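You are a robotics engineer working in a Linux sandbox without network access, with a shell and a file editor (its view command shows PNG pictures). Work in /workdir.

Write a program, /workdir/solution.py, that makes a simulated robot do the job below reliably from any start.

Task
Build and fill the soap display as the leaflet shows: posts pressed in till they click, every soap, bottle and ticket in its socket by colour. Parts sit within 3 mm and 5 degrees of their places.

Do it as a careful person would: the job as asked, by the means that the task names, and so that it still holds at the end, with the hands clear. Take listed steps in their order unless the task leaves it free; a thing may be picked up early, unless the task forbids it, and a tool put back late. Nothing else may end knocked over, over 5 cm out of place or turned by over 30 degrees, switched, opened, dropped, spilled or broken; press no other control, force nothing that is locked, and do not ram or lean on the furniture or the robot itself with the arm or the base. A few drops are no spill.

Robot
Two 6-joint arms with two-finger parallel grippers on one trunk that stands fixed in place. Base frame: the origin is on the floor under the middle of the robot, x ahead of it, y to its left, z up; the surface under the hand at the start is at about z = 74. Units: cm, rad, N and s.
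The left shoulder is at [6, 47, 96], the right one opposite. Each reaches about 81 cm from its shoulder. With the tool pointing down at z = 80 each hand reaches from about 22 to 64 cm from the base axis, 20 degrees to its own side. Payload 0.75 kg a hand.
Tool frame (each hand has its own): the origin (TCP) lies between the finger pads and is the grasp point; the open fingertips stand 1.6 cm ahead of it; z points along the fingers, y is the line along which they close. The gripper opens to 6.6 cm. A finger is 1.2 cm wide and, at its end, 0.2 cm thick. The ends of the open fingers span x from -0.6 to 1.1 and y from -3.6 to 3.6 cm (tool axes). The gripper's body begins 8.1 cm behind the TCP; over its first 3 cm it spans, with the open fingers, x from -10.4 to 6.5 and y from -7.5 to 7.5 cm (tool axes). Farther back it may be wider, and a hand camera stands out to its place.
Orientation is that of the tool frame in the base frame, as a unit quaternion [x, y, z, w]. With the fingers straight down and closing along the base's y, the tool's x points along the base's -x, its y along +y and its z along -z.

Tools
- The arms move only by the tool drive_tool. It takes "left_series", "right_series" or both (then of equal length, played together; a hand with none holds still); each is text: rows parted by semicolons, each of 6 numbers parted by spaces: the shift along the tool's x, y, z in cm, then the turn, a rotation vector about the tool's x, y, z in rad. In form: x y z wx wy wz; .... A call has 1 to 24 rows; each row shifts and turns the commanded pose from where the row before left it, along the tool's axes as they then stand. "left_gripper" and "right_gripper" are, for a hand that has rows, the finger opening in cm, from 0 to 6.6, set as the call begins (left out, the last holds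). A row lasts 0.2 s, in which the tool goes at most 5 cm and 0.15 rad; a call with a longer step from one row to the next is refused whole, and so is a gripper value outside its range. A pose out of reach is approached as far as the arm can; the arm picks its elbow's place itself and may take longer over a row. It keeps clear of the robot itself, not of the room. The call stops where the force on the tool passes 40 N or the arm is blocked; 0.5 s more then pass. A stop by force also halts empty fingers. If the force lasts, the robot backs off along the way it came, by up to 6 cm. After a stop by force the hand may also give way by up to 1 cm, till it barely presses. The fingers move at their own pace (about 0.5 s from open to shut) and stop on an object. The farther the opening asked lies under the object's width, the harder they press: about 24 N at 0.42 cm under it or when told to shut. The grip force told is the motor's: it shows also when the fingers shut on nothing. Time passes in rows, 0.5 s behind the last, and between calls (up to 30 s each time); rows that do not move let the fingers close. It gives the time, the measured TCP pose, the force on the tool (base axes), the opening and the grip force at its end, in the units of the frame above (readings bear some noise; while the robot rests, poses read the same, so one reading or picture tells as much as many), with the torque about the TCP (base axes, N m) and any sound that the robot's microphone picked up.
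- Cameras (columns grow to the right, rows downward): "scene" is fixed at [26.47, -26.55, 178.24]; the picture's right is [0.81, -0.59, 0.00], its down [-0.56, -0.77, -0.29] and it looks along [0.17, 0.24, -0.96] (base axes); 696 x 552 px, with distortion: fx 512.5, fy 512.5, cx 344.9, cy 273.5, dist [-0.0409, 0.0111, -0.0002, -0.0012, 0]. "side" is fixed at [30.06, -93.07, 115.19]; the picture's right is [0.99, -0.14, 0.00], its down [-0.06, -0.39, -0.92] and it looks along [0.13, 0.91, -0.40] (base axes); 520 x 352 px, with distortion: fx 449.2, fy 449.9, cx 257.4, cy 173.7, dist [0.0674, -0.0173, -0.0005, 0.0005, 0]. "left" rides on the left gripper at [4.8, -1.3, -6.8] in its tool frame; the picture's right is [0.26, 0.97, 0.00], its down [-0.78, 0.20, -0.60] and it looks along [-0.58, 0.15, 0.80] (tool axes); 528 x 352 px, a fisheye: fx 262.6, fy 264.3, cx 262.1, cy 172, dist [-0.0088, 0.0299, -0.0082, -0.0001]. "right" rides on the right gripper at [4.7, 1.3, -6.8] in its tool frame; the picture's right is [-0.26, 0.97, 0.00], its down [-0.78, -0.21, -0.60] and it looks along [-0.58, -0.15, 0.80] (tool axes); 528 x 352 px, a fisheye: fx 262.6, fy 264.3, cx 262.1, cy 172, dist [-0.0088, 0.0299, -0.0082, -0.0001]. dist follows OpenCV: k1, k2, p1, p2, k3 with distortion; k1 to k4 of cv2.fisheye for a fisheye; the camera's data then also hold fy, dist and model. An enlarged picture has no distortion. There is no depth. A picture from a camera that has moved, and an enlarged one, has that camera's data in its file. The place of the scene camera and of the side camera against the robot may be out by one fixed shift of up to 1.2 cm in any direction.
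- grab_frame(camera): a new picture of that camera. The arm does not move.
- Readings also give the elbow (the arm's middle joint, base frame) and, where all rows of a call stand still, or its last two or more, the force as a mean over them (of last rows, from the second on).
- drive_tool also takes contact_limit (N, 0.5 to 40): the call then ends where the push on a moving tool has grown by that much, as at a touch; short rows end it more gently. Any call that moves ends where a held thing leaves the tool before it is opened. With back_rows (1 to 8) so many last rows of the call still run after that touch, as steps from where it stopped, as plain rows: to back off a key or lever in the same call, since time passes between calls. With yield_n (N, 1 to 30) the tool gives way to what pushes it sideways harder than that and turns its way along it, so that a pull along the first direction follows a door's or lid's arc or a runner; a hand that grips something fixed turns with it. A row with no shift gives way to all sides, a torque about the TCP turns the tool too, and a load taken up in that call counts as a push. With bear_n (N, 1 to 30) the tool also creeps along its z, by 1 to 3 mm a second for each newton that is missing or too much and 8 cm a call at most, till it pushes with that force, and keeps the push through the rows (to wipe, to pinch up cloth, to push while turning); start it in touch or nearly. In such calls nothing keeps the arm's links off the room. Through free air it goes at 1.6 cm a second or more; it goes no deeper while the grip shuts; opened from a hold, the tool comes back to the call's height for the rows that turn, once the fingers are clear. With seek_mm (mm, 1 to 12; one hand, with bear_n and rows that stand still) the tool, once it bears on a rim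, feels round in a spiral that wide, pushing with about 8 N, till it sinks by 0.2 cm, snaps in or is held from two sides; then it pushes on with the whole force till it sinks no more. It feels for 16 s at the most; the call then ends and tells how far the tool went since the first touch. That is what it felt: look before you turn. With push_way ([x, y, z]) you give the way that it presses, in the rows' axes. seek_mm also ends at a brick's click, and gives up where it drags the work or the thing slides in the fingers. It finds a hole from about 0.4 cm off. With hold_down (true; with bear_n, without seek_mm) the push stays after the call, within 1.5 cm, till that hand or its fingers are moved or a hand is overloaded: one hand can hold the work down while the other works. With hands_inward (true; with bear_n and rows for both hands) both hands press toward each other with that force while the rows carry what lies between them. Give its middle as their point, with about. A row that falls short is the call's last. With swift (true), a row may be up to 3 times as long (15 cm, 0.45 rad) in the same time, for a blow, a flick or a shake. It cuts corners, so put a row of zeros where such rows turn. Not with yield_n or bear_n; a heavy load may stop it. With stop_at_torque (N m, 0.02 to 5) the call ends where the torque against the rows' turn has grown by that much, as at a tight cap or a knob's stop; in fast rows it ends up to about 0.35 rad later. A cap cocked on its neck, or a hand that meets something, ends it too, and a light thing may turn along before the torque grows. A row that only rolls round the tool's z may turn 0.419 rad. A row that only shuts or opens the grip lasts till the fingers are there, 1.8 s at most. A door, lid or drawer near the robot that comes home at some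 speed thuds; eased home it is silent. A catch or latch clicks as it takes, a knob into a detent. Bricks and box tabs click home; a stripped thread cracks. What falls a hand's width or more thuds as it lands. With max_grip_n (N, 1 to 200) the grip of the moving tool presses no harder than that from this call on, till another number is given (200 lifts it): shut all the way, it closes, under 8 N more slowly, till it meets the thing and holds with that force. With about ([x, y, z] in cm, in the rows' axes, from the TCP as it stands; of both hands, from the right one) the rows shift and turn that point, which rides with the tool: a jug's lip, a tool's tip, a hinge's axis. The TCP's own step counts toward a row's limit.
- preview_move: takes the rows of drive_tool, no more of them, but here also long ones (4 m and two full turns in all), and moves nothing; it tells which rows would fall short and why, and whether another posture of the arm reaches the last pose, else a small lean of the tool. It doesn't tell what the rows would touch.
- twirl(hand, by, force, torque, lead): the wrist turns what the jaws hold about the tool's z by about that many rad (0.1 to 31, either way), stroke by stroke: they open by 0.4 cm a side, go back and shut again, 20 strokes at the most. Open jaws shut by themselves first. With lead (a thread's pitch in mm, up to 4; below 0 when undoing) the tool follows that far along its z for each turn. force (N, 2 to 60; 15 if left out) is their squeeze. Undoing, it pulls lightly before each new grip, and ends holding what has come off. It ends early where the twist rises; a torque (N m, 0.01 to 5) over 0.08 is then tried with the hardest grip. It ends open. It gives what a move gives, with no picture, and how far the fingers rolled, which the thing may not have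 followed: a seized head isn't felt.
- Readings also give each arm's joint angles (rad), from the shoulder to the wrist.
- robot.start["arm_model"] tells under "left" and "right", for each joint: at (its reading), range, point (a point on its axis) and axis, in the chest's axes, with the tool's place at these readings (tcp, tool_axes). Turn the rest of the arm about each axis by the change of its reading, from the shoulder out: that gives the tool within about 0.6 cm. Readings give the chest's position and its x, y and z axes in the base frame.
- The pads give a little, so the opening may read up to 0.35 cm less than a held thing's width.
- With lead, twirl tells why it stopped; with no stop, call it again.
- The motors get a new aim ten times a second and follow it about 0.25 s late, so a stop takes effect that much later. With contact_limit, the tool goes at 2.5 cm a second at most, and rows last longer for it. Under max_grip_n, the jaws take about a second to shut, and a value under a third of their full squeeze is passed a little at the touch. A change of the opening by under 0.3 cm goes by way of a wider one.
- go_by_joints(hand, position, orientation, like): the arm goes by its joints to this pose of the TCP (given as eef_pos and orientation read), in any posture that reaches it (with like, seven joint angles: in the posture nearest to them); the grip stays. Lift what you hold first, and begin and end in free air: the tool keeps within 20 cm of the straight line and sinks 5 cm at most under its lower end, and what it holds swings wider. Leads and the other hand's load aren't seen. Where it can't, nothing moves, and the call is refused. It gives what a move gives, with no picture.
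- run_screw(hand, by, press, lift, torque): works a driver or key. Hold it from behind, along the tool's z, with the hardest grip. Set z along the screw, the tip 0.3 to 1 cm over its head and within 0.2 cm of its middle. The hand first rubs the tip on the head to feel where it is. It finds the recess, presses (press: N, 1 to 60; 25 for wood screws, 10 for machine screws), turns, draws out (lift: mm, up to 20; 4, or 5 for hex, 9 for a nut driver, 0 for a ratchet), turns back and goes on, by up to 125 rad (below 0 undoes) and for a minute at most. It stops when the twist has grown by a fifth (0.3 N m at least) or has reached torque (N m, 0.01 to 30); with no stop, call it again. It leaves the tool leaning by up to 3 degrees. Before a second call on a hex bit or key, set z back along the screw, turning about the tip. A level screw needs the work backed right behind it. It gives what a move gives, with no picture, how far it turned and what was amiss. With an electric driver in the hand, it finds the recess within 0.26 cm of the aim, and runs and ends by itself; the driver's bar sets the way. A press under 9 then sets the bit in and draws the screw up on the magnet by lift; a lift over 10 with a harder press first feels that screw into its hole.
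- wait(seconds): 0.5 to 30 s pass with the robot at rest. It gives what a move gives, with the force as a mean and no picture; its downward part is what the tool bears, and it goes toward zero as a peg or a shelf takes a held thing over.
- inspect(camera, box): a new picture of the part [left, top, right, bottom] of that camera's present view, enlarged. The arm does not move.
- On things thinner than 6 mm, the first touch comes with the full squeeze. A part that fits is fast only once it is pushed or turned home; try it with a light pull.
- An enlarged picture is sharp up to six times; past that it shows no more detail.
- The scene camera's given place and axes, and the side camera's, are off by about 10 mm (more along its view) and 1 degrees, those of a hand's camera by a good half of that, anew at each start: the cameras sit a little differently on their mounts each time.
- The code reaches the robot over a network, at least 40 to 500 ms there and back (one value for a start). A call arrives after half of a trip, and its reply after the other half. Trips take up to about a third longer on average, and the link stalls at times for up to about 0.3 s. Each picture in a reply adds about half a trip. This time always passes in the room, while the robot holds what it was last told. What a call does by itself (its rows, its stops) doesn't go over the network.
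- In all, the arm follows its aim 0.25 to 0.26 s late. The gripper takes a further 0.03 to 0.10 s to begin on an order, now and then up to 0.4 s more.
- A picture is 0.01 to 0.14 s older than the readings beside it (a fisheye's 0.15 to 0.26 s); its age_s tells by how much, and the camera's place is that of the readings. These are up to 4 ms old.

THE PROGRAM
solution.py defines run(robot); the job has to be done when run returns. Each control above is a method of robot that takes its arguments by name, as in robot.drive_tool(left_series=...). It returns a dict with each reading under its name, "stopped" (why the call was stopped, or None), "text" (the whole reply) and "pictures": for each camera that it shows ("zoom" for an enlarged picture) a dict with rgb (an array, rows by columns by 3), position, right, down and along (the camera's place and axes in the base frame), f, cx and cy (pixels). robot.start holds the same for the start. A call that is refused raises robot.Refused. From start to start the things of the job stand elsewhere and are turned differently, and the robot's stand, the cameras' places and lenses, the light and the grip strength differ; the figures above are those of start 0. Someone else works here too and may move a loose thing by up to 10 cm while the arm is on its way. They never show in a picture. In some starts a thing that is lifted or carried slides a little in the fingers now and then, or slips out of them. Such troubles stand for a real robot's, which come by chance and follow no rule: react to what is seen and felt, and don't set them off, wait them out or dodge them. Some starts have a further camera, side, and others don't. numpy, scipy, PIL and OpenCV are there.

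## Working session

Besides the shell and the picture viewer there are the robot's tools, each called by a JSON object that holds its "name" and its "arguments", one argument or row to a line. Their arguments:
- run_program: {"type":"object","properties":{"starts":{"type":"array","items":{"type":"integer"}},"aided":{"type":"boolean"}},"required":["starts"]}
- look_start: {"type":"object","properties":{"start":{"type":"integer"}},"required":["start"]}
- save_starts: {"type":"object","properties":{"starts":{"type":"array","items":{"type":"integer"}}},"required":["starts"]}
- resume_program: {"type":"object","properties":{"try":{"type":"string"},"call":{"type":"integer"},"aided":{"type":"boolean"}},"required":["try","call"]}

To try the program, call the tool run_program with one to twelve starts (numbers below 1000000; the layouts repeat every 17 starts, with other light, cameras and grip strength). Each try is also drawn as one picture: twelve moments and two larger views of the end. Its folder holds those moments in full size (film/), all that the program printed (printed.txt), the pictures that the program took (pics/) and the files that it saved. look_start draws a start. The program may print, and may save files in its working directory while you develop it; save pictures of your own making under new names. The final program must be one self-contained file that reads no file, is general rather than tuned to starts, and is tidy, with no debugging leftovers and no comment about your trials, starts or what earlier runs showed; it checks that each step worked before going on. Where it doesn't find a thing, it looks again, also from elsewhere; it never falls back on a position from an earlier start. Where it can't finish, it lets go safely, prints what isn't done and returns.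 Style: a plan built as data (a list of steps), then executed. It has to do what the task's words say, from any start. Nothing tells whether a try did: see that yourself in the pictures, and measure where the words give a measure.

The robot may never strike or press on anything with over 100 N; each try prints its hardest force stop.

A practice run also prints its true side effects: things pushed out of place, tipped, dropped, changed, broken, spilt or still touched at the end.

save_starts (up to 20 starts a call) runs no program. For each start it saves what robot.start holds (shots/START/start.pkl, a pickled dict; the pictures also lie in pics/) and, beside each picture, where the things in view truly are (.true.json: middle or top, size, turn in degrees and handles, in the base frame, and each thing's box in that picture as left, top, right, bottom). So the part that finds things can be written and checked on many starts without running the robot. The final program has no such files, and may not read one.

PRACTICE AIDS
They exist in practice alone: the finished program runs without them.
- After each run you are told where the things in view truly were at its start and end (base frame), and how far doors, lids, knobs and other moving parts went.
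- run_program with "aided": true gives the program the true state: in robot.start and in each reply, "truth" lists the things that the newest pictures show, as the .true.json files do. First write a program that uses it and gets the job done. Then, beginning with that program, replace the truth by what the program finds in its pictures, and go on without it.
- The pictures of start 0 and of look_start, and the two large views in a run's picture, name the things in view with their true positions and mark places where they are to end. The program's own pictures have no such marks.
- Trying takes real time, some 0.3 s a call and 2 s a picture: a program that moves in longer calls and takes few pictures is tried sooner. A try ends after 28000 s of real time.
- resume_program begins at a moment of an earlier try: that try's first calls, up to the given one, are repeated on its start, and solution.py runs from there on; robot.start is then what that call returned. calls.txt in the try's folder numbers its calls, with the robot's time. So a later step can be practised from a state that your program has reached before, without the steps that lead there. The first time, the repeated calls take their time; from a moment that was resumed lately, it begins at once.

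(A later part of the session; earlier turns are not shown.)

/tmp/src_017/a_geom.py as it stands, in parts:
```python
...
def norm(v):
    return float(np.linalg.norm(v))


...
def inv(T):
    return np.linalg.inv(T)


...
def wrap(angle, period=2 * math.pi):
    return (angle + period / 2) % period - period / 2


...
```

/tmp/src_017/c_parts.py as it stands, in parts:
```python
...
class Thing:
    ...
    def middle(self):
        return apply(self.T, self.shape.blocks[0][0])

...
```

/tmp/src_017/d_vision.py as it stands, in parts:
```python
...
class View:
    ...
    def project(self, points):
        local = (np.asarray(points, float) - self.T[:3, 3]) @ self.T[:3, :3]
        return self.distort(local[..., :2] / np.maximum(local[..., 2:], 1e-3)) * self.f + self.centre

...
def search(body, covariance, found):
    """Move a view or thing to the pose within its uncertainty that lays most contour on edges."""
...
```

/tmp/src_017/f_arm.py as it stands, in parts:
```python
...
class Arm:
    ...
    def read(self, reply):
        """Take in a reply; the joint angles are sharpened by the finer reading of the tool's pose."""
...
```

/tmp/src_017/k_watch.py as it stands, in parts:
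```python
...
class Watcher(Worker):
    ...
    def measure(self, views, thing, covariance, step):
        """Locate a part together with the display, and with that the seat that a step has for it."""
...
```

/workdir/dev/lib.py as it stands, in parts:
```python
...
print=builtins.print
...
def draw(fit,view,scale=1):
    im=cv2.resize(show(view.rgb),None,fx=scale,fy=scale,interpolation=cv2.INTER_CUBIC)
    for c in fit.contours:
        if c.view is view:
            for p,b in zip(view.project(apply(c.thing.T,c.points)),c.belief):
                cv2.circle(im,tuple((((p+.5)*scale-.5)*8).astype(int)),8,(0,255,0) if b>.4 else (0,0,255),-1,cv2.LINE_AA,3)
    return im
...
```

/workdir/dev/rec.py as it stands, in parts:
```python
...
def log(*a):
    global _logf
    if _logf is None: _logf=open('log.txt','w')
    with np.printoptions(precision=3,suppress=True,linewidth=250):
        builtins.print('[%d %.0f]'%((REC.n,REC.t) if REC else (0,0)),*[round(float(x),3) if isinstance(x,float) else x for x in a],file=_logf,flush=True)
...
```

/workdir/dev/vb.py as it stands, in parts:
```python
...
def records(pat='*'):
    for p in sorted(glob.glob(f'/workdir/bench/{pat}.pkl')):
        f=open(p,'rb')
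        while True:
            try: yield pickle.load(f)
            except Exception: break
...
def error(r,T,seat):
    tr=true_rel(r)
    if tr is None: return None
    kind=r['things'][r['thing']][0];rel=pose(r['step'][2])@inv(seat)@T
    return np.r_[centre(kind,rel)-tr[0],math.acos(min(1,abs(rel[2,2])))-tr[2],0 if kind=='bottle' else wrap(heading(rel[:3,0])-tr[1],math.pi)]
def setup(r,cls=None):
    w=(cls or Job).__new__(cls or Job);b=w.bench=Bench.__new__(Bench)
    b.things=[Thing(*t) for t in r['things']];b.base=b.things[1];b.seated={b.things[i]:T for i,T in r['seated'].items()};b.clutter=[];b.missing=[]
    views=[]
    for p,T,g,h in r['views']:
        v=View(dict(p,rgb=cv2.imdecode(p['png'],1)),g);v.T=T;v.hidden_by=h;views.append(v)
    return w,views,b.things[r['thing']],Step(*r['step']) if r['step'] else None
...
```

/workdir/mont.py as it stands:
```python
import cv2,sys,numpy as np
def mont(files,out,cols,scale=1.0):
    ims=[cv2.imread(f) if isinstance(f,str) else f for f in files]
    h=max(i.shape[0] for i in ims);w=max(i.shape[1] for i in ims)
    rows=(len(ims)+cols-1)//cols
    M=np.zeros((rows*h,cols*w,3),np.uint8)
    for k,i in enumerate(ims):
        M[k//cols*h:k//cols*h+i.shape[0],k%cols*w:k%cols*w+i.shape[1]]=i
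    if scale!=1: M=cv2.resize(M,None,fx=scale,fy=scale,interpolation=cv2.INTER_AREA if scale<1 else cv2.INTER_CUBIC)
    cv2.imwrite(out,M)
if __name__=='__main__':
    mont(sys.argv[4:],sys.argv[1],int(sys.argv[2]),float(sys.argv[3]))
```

```bash
cd /workdir && cat > /tmp/t.py <<'EOF'
exec(open('dev/lib.py').read());exec(open('dev/vb.py').read())
last=None;k=0;S={};pe=None
for r in records():
    kind,paint,T=r['things'][r['thing']]
    if r['fn']!='measure': continue
    e=error(r,*r['result'][:2])
    if e is None: continue
    e[3]=wrap(e[3],math.pi)
    S.setdefault((kind,r['caller'][:5]),[]).append(e)
    if r['caller']=='gauge':
        g=r['grasp'];k=0 if g[0]!=last else k+1;last=g[0]
        tool=[a[0] for a in r['arms'] if a[1]][0];ge=error(r,tool@inv(g[1])@g[2],r['result'][1]);ge[3]=wrap(ge[3],math.pi)
        if k==0: S.setdefault((kind,'grasp'),[]).append(ge);pe=np.zeros(5)
        if norm((ge-pe)[:3])>.5 or abs((ge-pe)[3])>.06:
            R=tool[:3,:3].T@r['result'][1][:3,:3]
            print(r['run'][-3:],r['n'],k,kind,g[4],'tool',-(R@ge[:3]).round(1),'base',-ge[:3].round(1),'tilt',-ge[3].round(2),'down',(-tool[2,:3]).round(1),(-g[1][2,:3]).round(1))
        pe=ge
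for k,v in sorted(S.items()): print(k,len(v),np.median(v,0).round(2),(1.48*np.median(np.abs(v-np.median(v,0)),0)).round(2))
EOF
python3 /tmp/t.py | sed -E 's/ +/ /g; s/0\./\./g'
```

```text
170 570 0 bottle 3.2 tool [-.6 -.2 .8] base [-.5 .9 -.1] tilt .01 down [ .8 -. .6] [.8 . .6]
170 1004 6 ticket 3.3 tool [-.2 .1 -.2] base [ .1 -.2 .1] tilt -.07 down [-.4 -. .9] [-.3 . .9]
171 902 0 bottle 3.2 tool [ 1.1 -.1 1.4] base [ .6 .3 -1.7] tilt .08 down [.9 . .5] [.9 . .5]
171 922 2 bottle 3.2 tool [.7 . 1.6] base [ .8 .5 -1.5] tilt .17 down [ .9 -. .5] [.9 . .5]
171 933 3 bottle 3.2 tool [ .7 -.1 1.6] base [ .7 .4 -1.6] tilt -.03 down [ .8 -. .6] [.9 . .5]
171 944 4 bottle 3.2 tool [ .5 -.1 1.7] base [ .8 .5 -1.5] tilt -.1 down [ .7 -. .7] [.9 . .5]
171 966 6 bottle 3.2 tool [ .5 -.1 1.5] base [ .8 .4 -1.3] tilt -.01 down [ .8 -. .6] [.9 . .5]
171 977 7 bottle 3.2 tool [ .3 -. 1.6] base [ .9 .5 -1.2] tilt .07 down [ .8 -. .6] [.9 . .5]
171 1010 10 bottle 3.2 tool [.2 .2 1.6] base [ 1. .9 -.9] tilt .24 down [ .9 -.1 .5] [.9 . .5]
171 1021 11 bottle 3.2 tool [.4 . 1.5] base [ .9 .6 -1.1] tilt .07 down [ .9 -.1 .5] [.9 . .5]
171 1032 12 bottle 3.2 tool [.3 .1 1.4] base [ .9 .7 -.9] tilt .14 down [ .9 -.1 .5] [.9 . .5]
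171 2061 0 ticket 3.3 tool [-.5 -.1 . ] base [-.1 -.5 -.1] tilt .01 down [-.2 . 1. ] [-.2 -. 1. ]
172 722 0 soap 4.0 tool [-.4 .1 .3] base [ .1 -.1 -.5] tilt .03 down [-.6 . .8] [-.6 -. .8]
173 552 0 header .6 tool [ .1 -.7 .2] base [-.2 -.7 -.1] tilt -.01 down [-.6 -. .8] [-.6 -. .8]
173 561 1 header .6 tool [ . -.2 .1] base [-. -.2 -.1] tilt .01 down [-.6 -. .8] [-.6 -. .8]
173 572 2 header .6 tool [ .1 -.8 .2] base [-.3 -.8 -.1] tilt -.04 down [-.7 -. .7] [-.6 -. .8]
173 586 4 header .6 tool [ .1 -.2 .1] base [-.2 -.2 -. ] tilt .08 down [-.7 -. .7] [-.6 -. .8]
173 599 5 header .6 tool [ .2 -.7 .2] base [-.3 -.7 -.1] tilt -.06 down [-.6 -. .8] [-.6 -. .8]
173 614 7 header .6 tool [ .2 -.2 .2] base [-.3 -.2 -. ] tilt .05 down [-.6 -. .8] [-.6 -. .8]
173 623 8 header .6 tool [ .3 -.5 .2] base [-.4 -.5 -.1] tilt -.15 down [-.5 -. .9] [-.6 -. .8]
173 686 16 header .6 tool [ .3 -.7 .2] base [-.3 -.7 . ] tilt -.12 down [-.5 -. .8] [-.6 -. .8]
173 697 17 header .6 tool [ .1 -.2 .2] base [-.2 -.2 -.1] tilt -.11 down [-.5 -. .8] [-.6 -. .8]
173 722 20 header .6 tool [ .1 -.1 .2] base [-.2 -.1 -.1] tilt -.09 down [-.6 -. .8] [-.6 -. .8]
173 737 21 header .6 tool [ .3 -.6 .2] base [-.4 -.6 -. ] tilt -.06 down [-.6 -. .8] [-.6 -. .8]
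173 811 0 header .6 tool [-.4 -.3 .5] base [ . -.3 -.7] tilt .01 down [-.6 -. .8] [-.6 -. .8]
173 826 1 header .6 tool [-.6 -.6 .3] base [ .3 -.6 -.6] tilt .13 down [-.6 -. .8] [-.6 -. .8]
173 837 2 header .6 tool [-.7 -.2 .2] base [ .3 -.2 -.7] tilt -.12 down [-.7 -. .7] [-.6 -. .8]
173 864 5 header .6 tool [-.5 -.7 .2] base [ .2 -.7 -.6] tilt -.13 down [-.8 . .7] [-.6 -. .8]
173 882 7 header .6 tool [-.7 -.3 -.1] base [ .5 -.2 -.5] tilt -.01 down [-.7 -. .7] [-.6 -. .8]
173 897 8 header .6 tool [-.7 -.7 . ] base [ .3 -.7 -.6] tilt -.28 down [-.8 . .5] [-.6 -. .8]
173 1089 0 header .6 tool [ 1. -. 1.4] base [ .5 . -1.7] tilt .42 down [.3 . .9] [ .4 -. .9]
173 1122 3 header .6 tool [ 1.1 -.1 1.3] base [ .4 .1 -1.7] tilt .33 down [ .4 -. .9] [ .4 -. .9]
173 1125 4 header .6 tool [.5 .2 1.6] base [-.2 -.2 -1.7] tilt .11 down [.4 . .9] [ .4 -. .9]
173 1151 6 header .6 tool [ .4 -.1 1.6] base [-.6 .1 -1.5] tilt -.24 down [ .6 -. .8] [ .4 -. .9]
173 1189 0 bottle 3.2 tool [ .2 -. -.5] base [ . -.5 .1] tilt -.01 down [.9 . .5] [.9 . .5]
173 1415 0 soap 4.0 tool [-.3 .4 .2] base [ . .5 -.1] tilt -.02 down [-.2 -.6 .8] [-.8 -. .6]
173 1445 2 soap 4.0 tool [-.6 .2 .7] base [ .2 .1 -.9] tilt .02 down [-.8 -.1 .7] [-.8 -. .6]
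173 1457 3 soap 4.0 tool [-1.2 .3 . ] base [ .5 -.6 -1. ] tilt .1 down [-.8 -.1 .6] [-.8 -. .6]
173 1637 1 soap 4.0 tool [ .2 -.1 .1] base [-.1 .2 -. ] tilt -.03 down [-.5 -. .9] [-.5 . .9]
174 224 1 support 3.2 tool [ .3 .3 -. ] base [ .1 -.3 -.2] tilt -.04 down [.9 . .3] [-.3 -. .9]
176 1134 1 ticket 3.3 tool [-.1 .1 .5] base [ .1 . -.5] tilt -.03 down [-.3 . 1. ] [-.3 . .9]
178 144 0 support 5.2 tool [-.1 -. .2] base [-.2 . .1] tilt .06 down [ .9 -. .4] [-.3 -. .9]
178 155 1 support 5.2 tool [-.1 -.1 .1] base [-.2 .1 .1] tilt -.05 down [.9 . .4] [-.3 -. .9]
178 439 9 header .6 tool [ .1 . -. ] base [-. . .1] tilt .15 down [-.6 . .8] [-.6 . .8]
178 449 10 header .6 tool [ .1 .1 -. ] base [-. .1 .1] tilt -.1 down [-.7 . .7] [-.6 . .8]
178 656 0 header .6 tool [-.6 . .9] base [-.1 . -1. ] tilt .01 down [-.6 . .8] [-.6 . .8]
178 1028 0 soap 4.0 tool [.3 . .5] base [-. .4 -.5] tilt -.01 down [ .9 -. .4] [.9 . .3]
178 1294 10 ticket 3.3 tool [-.1 .1 -.2] base [ .1 -.2 .1] tilt -.09 down [-.5 -.1 .9] [-.3 . .9]
179 2178 8 ticket 3.3 tool [-.1 .1 -.3] base [ .1 -.1 .2] tilt -.0 down [-.2 -. 1. ] [-.2 . 1. ]
186 137 0 support 3.2 tool [ .8 -.2 .2] base [ .1 .2 -.8] tilt -.01 down [ .9 -. .3] [-.3 . .9]
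186 158 2 support 3.2 tool [ .8 -.1 .1] base [ .2 .1 -.8] tilt -.04 down [1. . .3] [-.3 . .9]
186 562 4 header .6 tool [-.7 -.2 .4] base [ .3 -.2 -.8] tilt .14 down [-.7 -. .8] [-.6 .1 .8]
186 573 5 header .6 tool [-.7 .3 .3] base [ .2 .3 -.8] tilt -.16 down [-.8 -. .6] [-.6 .1 .8]
186 606 9 header .6 tool [-.9 -.3 -.1] base [ .6 -.3 -.7] tilt -.02 down [-.8 -. .6] [-.6 .1 .8]
186 615 10 header .6 tool [-.9 .2 .1] base [ .4 .2 -.8] tilt -.32 down [-.9 -. .5] [-.6 .1 .8]
('bottle', 'check') 11 [ .01 -.01 -.08 . . ] [.03 .06 .01 . . ]
('bottle', 'gauge') 38 [-.04 -.03 .05 . . ] [.12 .13 .23 .02 . ]
('bottle', 'grasp') 12 [ .04 -.13 -.02 . . ] [.15 .21 .2 .01 . ]
('header', 'check') 30 [-.03 .03 .07 .01 -. ] [.04 .06 .05 .01 .01]
('header', 'gauge') 138 [-.03 .07 .05 -. -.01] [.15 .18 .1 .01 .01]
('header', 'grasp') 14 [ .08 .04 .03 -.01 . ] [.14 .13 .25 .01 .02]
('shelf', 'check') 13 [ .04 -.04 .05 . -. ] [.08 .09 .02 . . ]
('shelf', 'gauge') 30 [-.01 -. .06 . -. ] [.04 .06 .05 . .01]
('shelf', 'grasp') 12 [.17 .12 .04 . . ] [.11 .07 .05 .01 .01]
('soap', 'check') 58 [-.03 .03 .03 . . ] [.05 .04 .01 . .01]
('soap', 'gauge') 116 [-.03 .03 .05 . -. ] [.05 .05 .04 .01 .01]
('soap', 'grasp') 54 [-.01 -.02 -.03 -. . ] [.12 .09 .11 .01 .01]
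('support', 'check') 50 [-. .02 .04 .01 -. ] [.05 .07 .03 . .01]
('support', 'gauge') 62 [ .01 .03 -.01 . -. ] [.05 .05 .06 .01 .01]
('support', 'grasp') 25 [ .02 .01 .02 -.01 -. ] [.08 .16 .16 .02 .01]
('ticket', 'check') 88 [-.03 .04 .02 .01 . ] [.04 .04 .02 . .01]
('ticket', 'gauge') 297 [-.17 -.02 -.04 -. . ] [.25 .12 .24 .02 .01]
('ticket', 'grasp') 61 [-.08 .02 -.04 -.01 . ] [.07 .06 .11 .01 .01]
```

```bash
cd /workdir; dev/lr 017_start170 556 572 170 | grep -v hover; dev/lr 017_start171 887 914 170 | grep -v hover; dev/tr 017_start171 885 903 orange; d=runs/017_start171/fit; ls $d | grep -E "^08(8[7-9]|9)" | tr '\n' ' '; ls runs/017_start170/fit | grep -E "^05(5[6-9]|6)"| tr '\n' ' '
```

```text
559 sight orange bottle .884 [-.236 .602 -.162]
561 shut [.09 -.14 .11] 3.07 3.2
563 refused swing [.066 .501 1.572 1.051 1.134 -1.974] [1.271 .421 1.369 -.735 .728 1.064]
570 measure [[.52 42] [.37 16] [.59 47]] base [96 49 16] [.061 .042 .002] sd [.05 .05 .03]
570 owners [[-.01 -.06 .02]] [[.81 229]]
570 gauge .573 pad [.62 -.81 4.13] turn [. .02 0] off [-.51 .61 2.72 -.02 -.01 0] 2.94
887 measure [[.52 33] [.84 112] [.79 88]] base [20 3 24] [.135 .057 .003] sd [.04 .05 .03]
887 owners [[.12 .05 -.03] [.06 -.05 .01]] [[.76 216] [.64 179]]
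887 verify teal header [. -.03 .12 .01 . ] .818
887 saved real 1747 TRUTH header board [-.1 0 ] tilt 0
887 === carry orange bottle (-8.1 2.6 6.1 left arm .164 pad [. . 4.4] dir [.7 .4 -.5]
889 look right arm 500 hidden .0 dist 32.096 [.6 .4 -.7]
894 sight orange bottle .831 [-.06 .033 .012]
896 shut [.11 -.16 .01] 3.08 3.2
902 measure [[.3 25] [.27 23]] base [0 26] [-.044 -.021 .002] sd [.05 .05 .04]
902 owners [[.07 -.03 -.03]] [[.91 233]]
902 gauge .287 pad [. . 4.4] turn [. . ] off [.17 -.21 2.96 0 -.01 0] 3.08
909 sink .11 .23 2.79 5| .09 .22 2.77 9| 
913 measure [[.32 28] [.17 15]] base [0 25] [-.038 -.025 0] sd [.05 .05 .04]
913 owners [[.1 -.06 -.04]] [[.91 246]]
913 gauge .308 pad [-.69 -.45 4.04] turn [.01 -.03 -.02] off [.61 .41 3.19 0 -.04 0] 3.08
885 ('orange hand wash bottle', 51.8, 34.0, 78.6, 101.0, 0)
897 ('orange hand wash bottle', 51.7, 33.8, 80.8, 100.0, 7)
898 ('orange hand wash bottle', 59.2, 24.4, 88.7, 98.0, 61)
899 ('orange hand wash bottle', 47.5, -3.6, 89.0, 82.0, 6)
900 ('orange hand wash bottle', 47.6, -3.8, 88.2, 82.0, 6)
901 ('orange hand wash bottle', 47.6, -3.8, 88.2, 82.0, 5)
903 ('orange hand wash bottle', 47.9, -4.0, 88.2, 82.0, 4)
0887_m_0.jpg 0887_m_1.jpg 0887_m_2.jpg 0894_s_0.jpg 0559_s_0.jpg 
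```

```bash
cd /workdir && d=runs/017_start171/fit; e=runs/017_start170/fit; python3 mont.py v/a.png 3 0.9 $d/0894_s_0.jpg $d/0902_m_0.jpg $d/0902_m_1.jpg $e/0559_s_0.jpg $e/0570_m_0.jpg $e/0570_m_1.jpg; dev/tr 017_start171 895 900; grep -h "gauge" runs/017_start1{70,72,74}/log.txt | grep -E " (2\.9|3\.0)[0-9]*$" | cut -c1-150 | awk 'NR%2==1' | head -14
```

```text
895 drive ('l', 10, [51.02, 34.98, 78.67], [-2.4, -0.1, -0.2], 4.71, '', '')
896 drive ('l', 2, [51.04, 34.98, 78.67], [0.0, -0.1, 0.4], 3.08, '', '')
897 drive ('l', 6, [50.92, 34.99, 82.43], [3.2, 0.4, -3.9], 3.08, '', '')
898 go_by ('l', 1, [57.58, 24.55, 90.37], [0.4, 0.9, -5.1], 3.08, '', '')
899 go_by ('l', 1, [47.15, -2.27, 90.94], [-8.9, 7.7, 1.7], 3.08, '', '')
900 drive ('l', 2, [47.26, -2.47, 90.12], [-8.6, 6.1, 5.2], 3.08, '', '')
[166 238]   gauge 0.909 pad [0.82 0.02 6.6 ] turn [0.01 0.01 0.03] off [-0.34 -0.47  2.38 -0.04 -0.01 -0.01] 3.07
[186 253]   gauge 0.911 pad [0.83 0.01 6.64] turn [ 0.   -0.02 -0.  ] off [ 0.1   0.   -0.02 -0.    0.01  0.  ] 3.07
[473 603]   gauge 0.729 pad [-0.05 -0.31  4.33] turn [-0. -0. -0.] off [-0.13  0.04 -0.04  0.02 -0.    0.01] 3.07
[501 640]   gauge 0.476 pad [ 0.09 -0.23  5.52] turn [-0.   -0.03  0.  ] off [ 0.02 -0.14  1.1  -0.04 -0.02  0.  ] 3.07
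[522 658]   gauge 0.644 pad [ 0.11 -0.17  6.4 ] turn [ 0.01 -0.01  0.01] off [ 0.07 -0.19 -0.04 -0.03 -0.    0.  ] 3.07
[548 689]   gauge 0.682 pad [ 0.09 -0.12  4.56] turn [0.01 0.01 0.  ] off [-0.05 -0.02 -0.1   0.    0.02  0.  ] 3.07
[580 729]   gauge 0.7 pad [ 0.64 -0.83  4.42] turn [ 0.    0.02 -0.  ] off [-0.08  0.06 -0.05 -0.   -0.    0.  ] 2.94
[466 763]   gauge 0.606 pad [-0.08  0.04  4.29] turn [ 0. -0. -0.] off [-0.04  0.08  0.    0.01  0.    0.  ] 3.08
[498 812]   gauge 0.725 pad [ 0.04 -0.28  4.34] turn [ 0. -0. -0.] off [ 0.01  0.09 -0.03  0.01  0.   -0.  ] 3.08
[555 903]   gauge 0.61 pad [0.   0.06 5.28] turn [-0. -0.  0.] off [-0.18  0.11  2.58  0.    0.01 -0.  ] 3.08
[212 304]   gauge 0.894 pad [ 0.76 -0.04  6.68] turn [-0.   -0.    0.03] off [-0.49 -0.56  2.2  -0.04  0.   -0.01] 3.09
[439 654]   gauge 0.623 pad [ 0.01 -0.23  4.34] turn [ 0.   -0.    0.01] off [-0.08  0.36  2.7   0.    0.01 -0.01] 3.06
[472 701]   gauge 0.633 pad [-0.09 -0.12  4.33] turn [-0.   -0.01  0.  ] off [-0.09  0.11  2.48  0.    0.02  0.  ] 3.06
[505 747]   gauge 0.688 pad [-0.12 -0.04  4.34] turn [-0. -0.  0.] off [ 0.17  0.16  2.69 -0.    0.   -0.01] 3.09
```

View /workdir/v/a.png

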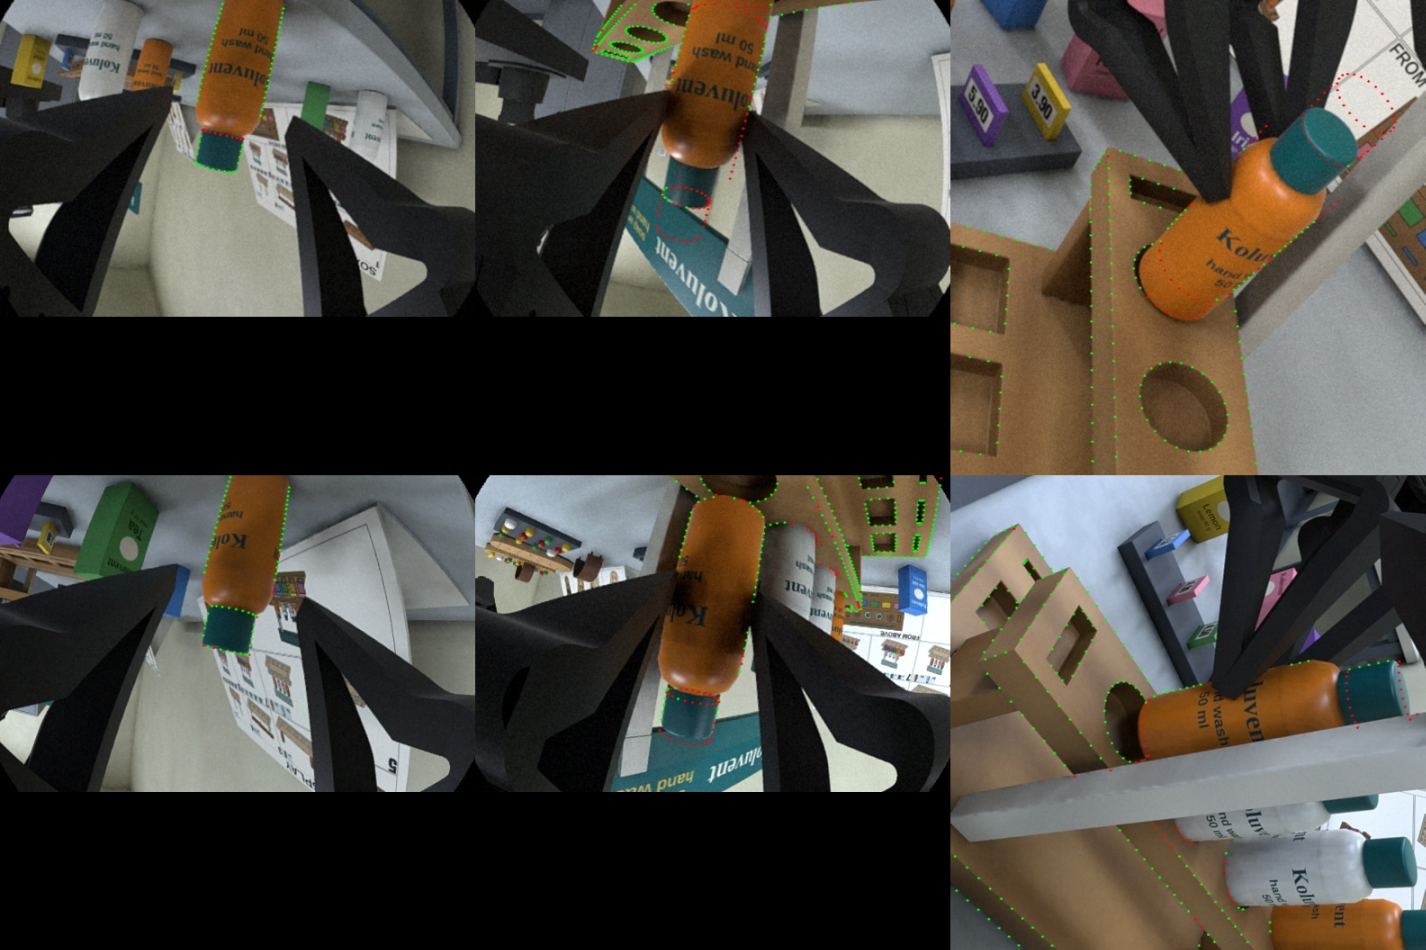

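```bash
cd /workdir && python3 - <<'EOF'
import re,glob
import numpy as np
num=lambda s:np.array([float(x) for x in s.split()])
S={}
for d in sorted(glob.glob('runs/017_start*')):
    out=[]
    for blk in re.split(r'(?=\[\d+ \d+\] === )',open(d+'/log.txt').read())[1:]:
        h=blk.split('\n')[0]
        if 'carry' not in h: continue
        kind=h.split()[5];p=num(re.search(r'pad \[(.*?)\]',h)[1]);g=re.search(r'gauge ([\d.]+) pad \[(.*?)\] turn \[(.*?)\]',blk);s=re.search(r'sight \w+ \w+ ([\d.]+) \[(.*?)\]',blk)
        if s and float(s[1])>.4: S.setdefault(kind,[]).append(np.hypot(*num(s[2])[:2]))
        if g:
            e=num(g[2])-p
            if kind=='bottle' or (np.linalg.norm(e)>.5 and kind!='ticket'): out.append('%s(%.1f,%.1f)'%(kind[:2],np.hypot(*e[:2]),e[2]))
    print(d[-3:],*out)
for k,v in S.items(): print(k,np.percentile(v,[50,90,100]).round(2))
EOF
dev/lr 017_start170 480 530 150 | grep -v -E "measure|owners"
```

```text
170 bo(0.3,-0.1) bo(0.1,0.3) bo(0.1,0.1) bo(1.0,-0.3)
171 bo(0.0,0.0) bo(0.4,0.1) bo(0.1,0.1) bo(0.2,0.0) bo(0.2,0.1) bo(0.0,0.2) bo(0.2,0.3) so(0.0,1.6)
172 he(0.5,-0.3) bo(0.1,-0.1) bo(0.2,-0.2) bo(0.1,-0.1) bo(0.1,-0.1) so(0.1,0.5)
173 he(0.3,0.7) bo(0.5,-0.0) bo(0.2,0.0) bo(0.5,-0.3) bo(0.2,-0.2) so(0.2,0.5)
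174 bo(0.2,-0.1) bo(0.1,-0.1) bo(0.1,-0.1) bo(0.3,-0.2)
175 bo(0.1,-0.1) bo(0.3,0.1) bo(0.1,-0.1) bo(0.3,0.1)
176 sh(0.5,-0.1) bo(0.2,-0.6) bo(0.2,-0.0) bo(0.5,0.1) bo(0.5,0.0)
178 he(0.5,-0.1) he(0.3,0.9) bo(0.5,0.1) bo(0.1,0.0) bo(0.2,-0.2) bo(0.4,-0.0) so(0.5,0.5)
179 po(0.1,0.5) bo(0.1,-0.2) bo(0.4,-0.1) bo(0.0,0.2) bo(0.1,-0.0)
180 po(0.2,1.0) bo(0.2,-0.1) bo(0.0,0.0) bo(0.3,-0.0) bo(0.2,-0.1)
184
186 su(0.3,1.0) po(0.5,0.1) he(0.3,0.4) bo(0.1,0.3) bo(0.3,-0.1) bo(0.3,-0.2) bo(0.2,-0.0)
support [0.11 0.19 0.27]
shelf [0.11 0.21 0.34]
post [0.15 0.29 0.96]
header [0.07 0.14 0.16]
bottle [0.13 0.43 0.67]
soap [0.11 0.21 0.52]
ticket [0.07 0.14 0.19]
483 sight white bottle .719 [-.041 -.003 -.047]
485 shut [.1 -.15 .02] 3.07 3.2
488 refused swing [.926 .426 1.465 .46 .838 -.344] [1.024 .826 .909 -.338 .777 -2.566]
493 gauge .489 pad [.07 -.13 4.71] turn [. -.01 ] off [0 -.09 2.27 -.02 0 ] 3.07
494 hover [.15 -.03 .02 . -.01 0] [3. -5. 5]
495 hover [.04 .04 .02 0 0 ] [4. -3. 5]
497 sink .06 .01 1.53 4| .09 -.01 1.52 9| 
501 gauge .476 pad [.09 -.23 5.52] turn [0 -.03 ] off [.02 -.14 1.1 -.04 -.02 ] 3.07
502 hover [.02 .12 -.11 . .01 ] [2. -3. 3]
503 hover [-.12 .04 -.27 . . 0] [0 1. 2]
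504 hover [.02 .09 -.06 . 0 ] [1. -4. 1]
509 sink -.03 -.02 1.20 1| .01 .05 .79 0| .11 -.10 .72 4| .11 -.10 .73 6| .12 -.12 .69 10| 
513 gauge .595 pad [.08 -.17 6.33] turn [-.01 .01 -.01] off [.17 -.24 1.26 .01 -.01 ] 3.07
514 hover [.18 .08 .16 -.01 0 .01] [2. -2. 4]
515 hover [.07 .06 .13 . 0 ] [1. 0 3]
519 sink .00 -.00 1.27 2| -.07 -.03 1.04 3| -.02 -.06 .99 5| -.21 .16 -.05 3| 
522 gauge .644 pad [.11 -.17 6.4] turn [.01 -.01 .01] off [.07 -.19 -.04 -.03 0 ] 3.07
527 verify white bottle [.08 -.07 -.1 . 0 .02] .797
527 saved real 1116 
527 === carry white bottle (2.7 2.6 6.1 left arm .783 pad [. . 4.4] dir [-.4 .5 -.8]
528 look right arm 500 hidden .0 dist 24.666 [. .9 -.4]
```

```bash
cd /workdir && cat > /tmp/t.py <<'EOF'
exec(open('dev/lib.py').read());exec(open('dev/vb.py').read())
want={('180',710),('180',971),('170',940),('171',1698),('178',1178),('174',797)}
ims=[]
def snap(fit,views,name):
    for v in views[:2]:
        c=v.project(thing.middle());s=5 if v.fisheye else 4;h=240//s;c=np.clip(c,h,v.size-h).astype(int)
        ims.append(draw(fit,v,s)[(c[1]-h*2//3)*s:(c[1]-h*2//3)*s+320,(c[0]-h)*s:(c[0]+h)*s])
for run in sorted({a for a,b in want}):
  for r in records('*'+run):
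    if (run,r['n']) in want:
        w,views,thing,step=setup(r);w.measure(views,thing,r['cov'],step);print(run,r['n'])
cv2.imwrite('v/a.png',np.vstack([np.hstack(ims[i:i+4]) for i in range(0,len(ims),4)]))
EOF
python3 /tmp/t.py | cut -c1-150
```

```text
  measure [array([ 0.35, 22.  ]), array([ 0.86, 56.  ])] base [47, 74] [-0.002 -0.003  0.   ] sd [0.07 0.07 0.03]
170 940
  measure [array([ 0.81, 30.  ]), array([0.15, 7.  ])] base [62, 83] [ 0.071 -0.068 -0.002] sd [0.07 0.1  0.06]
171 1698
  measure [array([ 0.41, 21.  ]), array([0.13, 6.  ])] base [87, 59] [-0.037 -0.058  0.   ] sd [0.08 0.08 0.12]
174 797
  measure [array([ 0.23, 16.  ]), array([ 0.26, 13.  ])] base [89, 74] [-0.042 -0.008  0.001] sd [0.09 0.15 0.11]
178 1178
  measure [array([ 0.48, 30.  ]), array([ 0.67, 41.  ])] base [51, 61] [-0.039 -0.015 -0.001] sd [0.07 0.07 0.04]
180 710
  measure [array([ 0.48, 32.  ]), array([ 0.94, 58.  ])] base [55, 37] [-0.022 -0.066 -0.002] sd [0.07 0.07 0.05]
180 971
```

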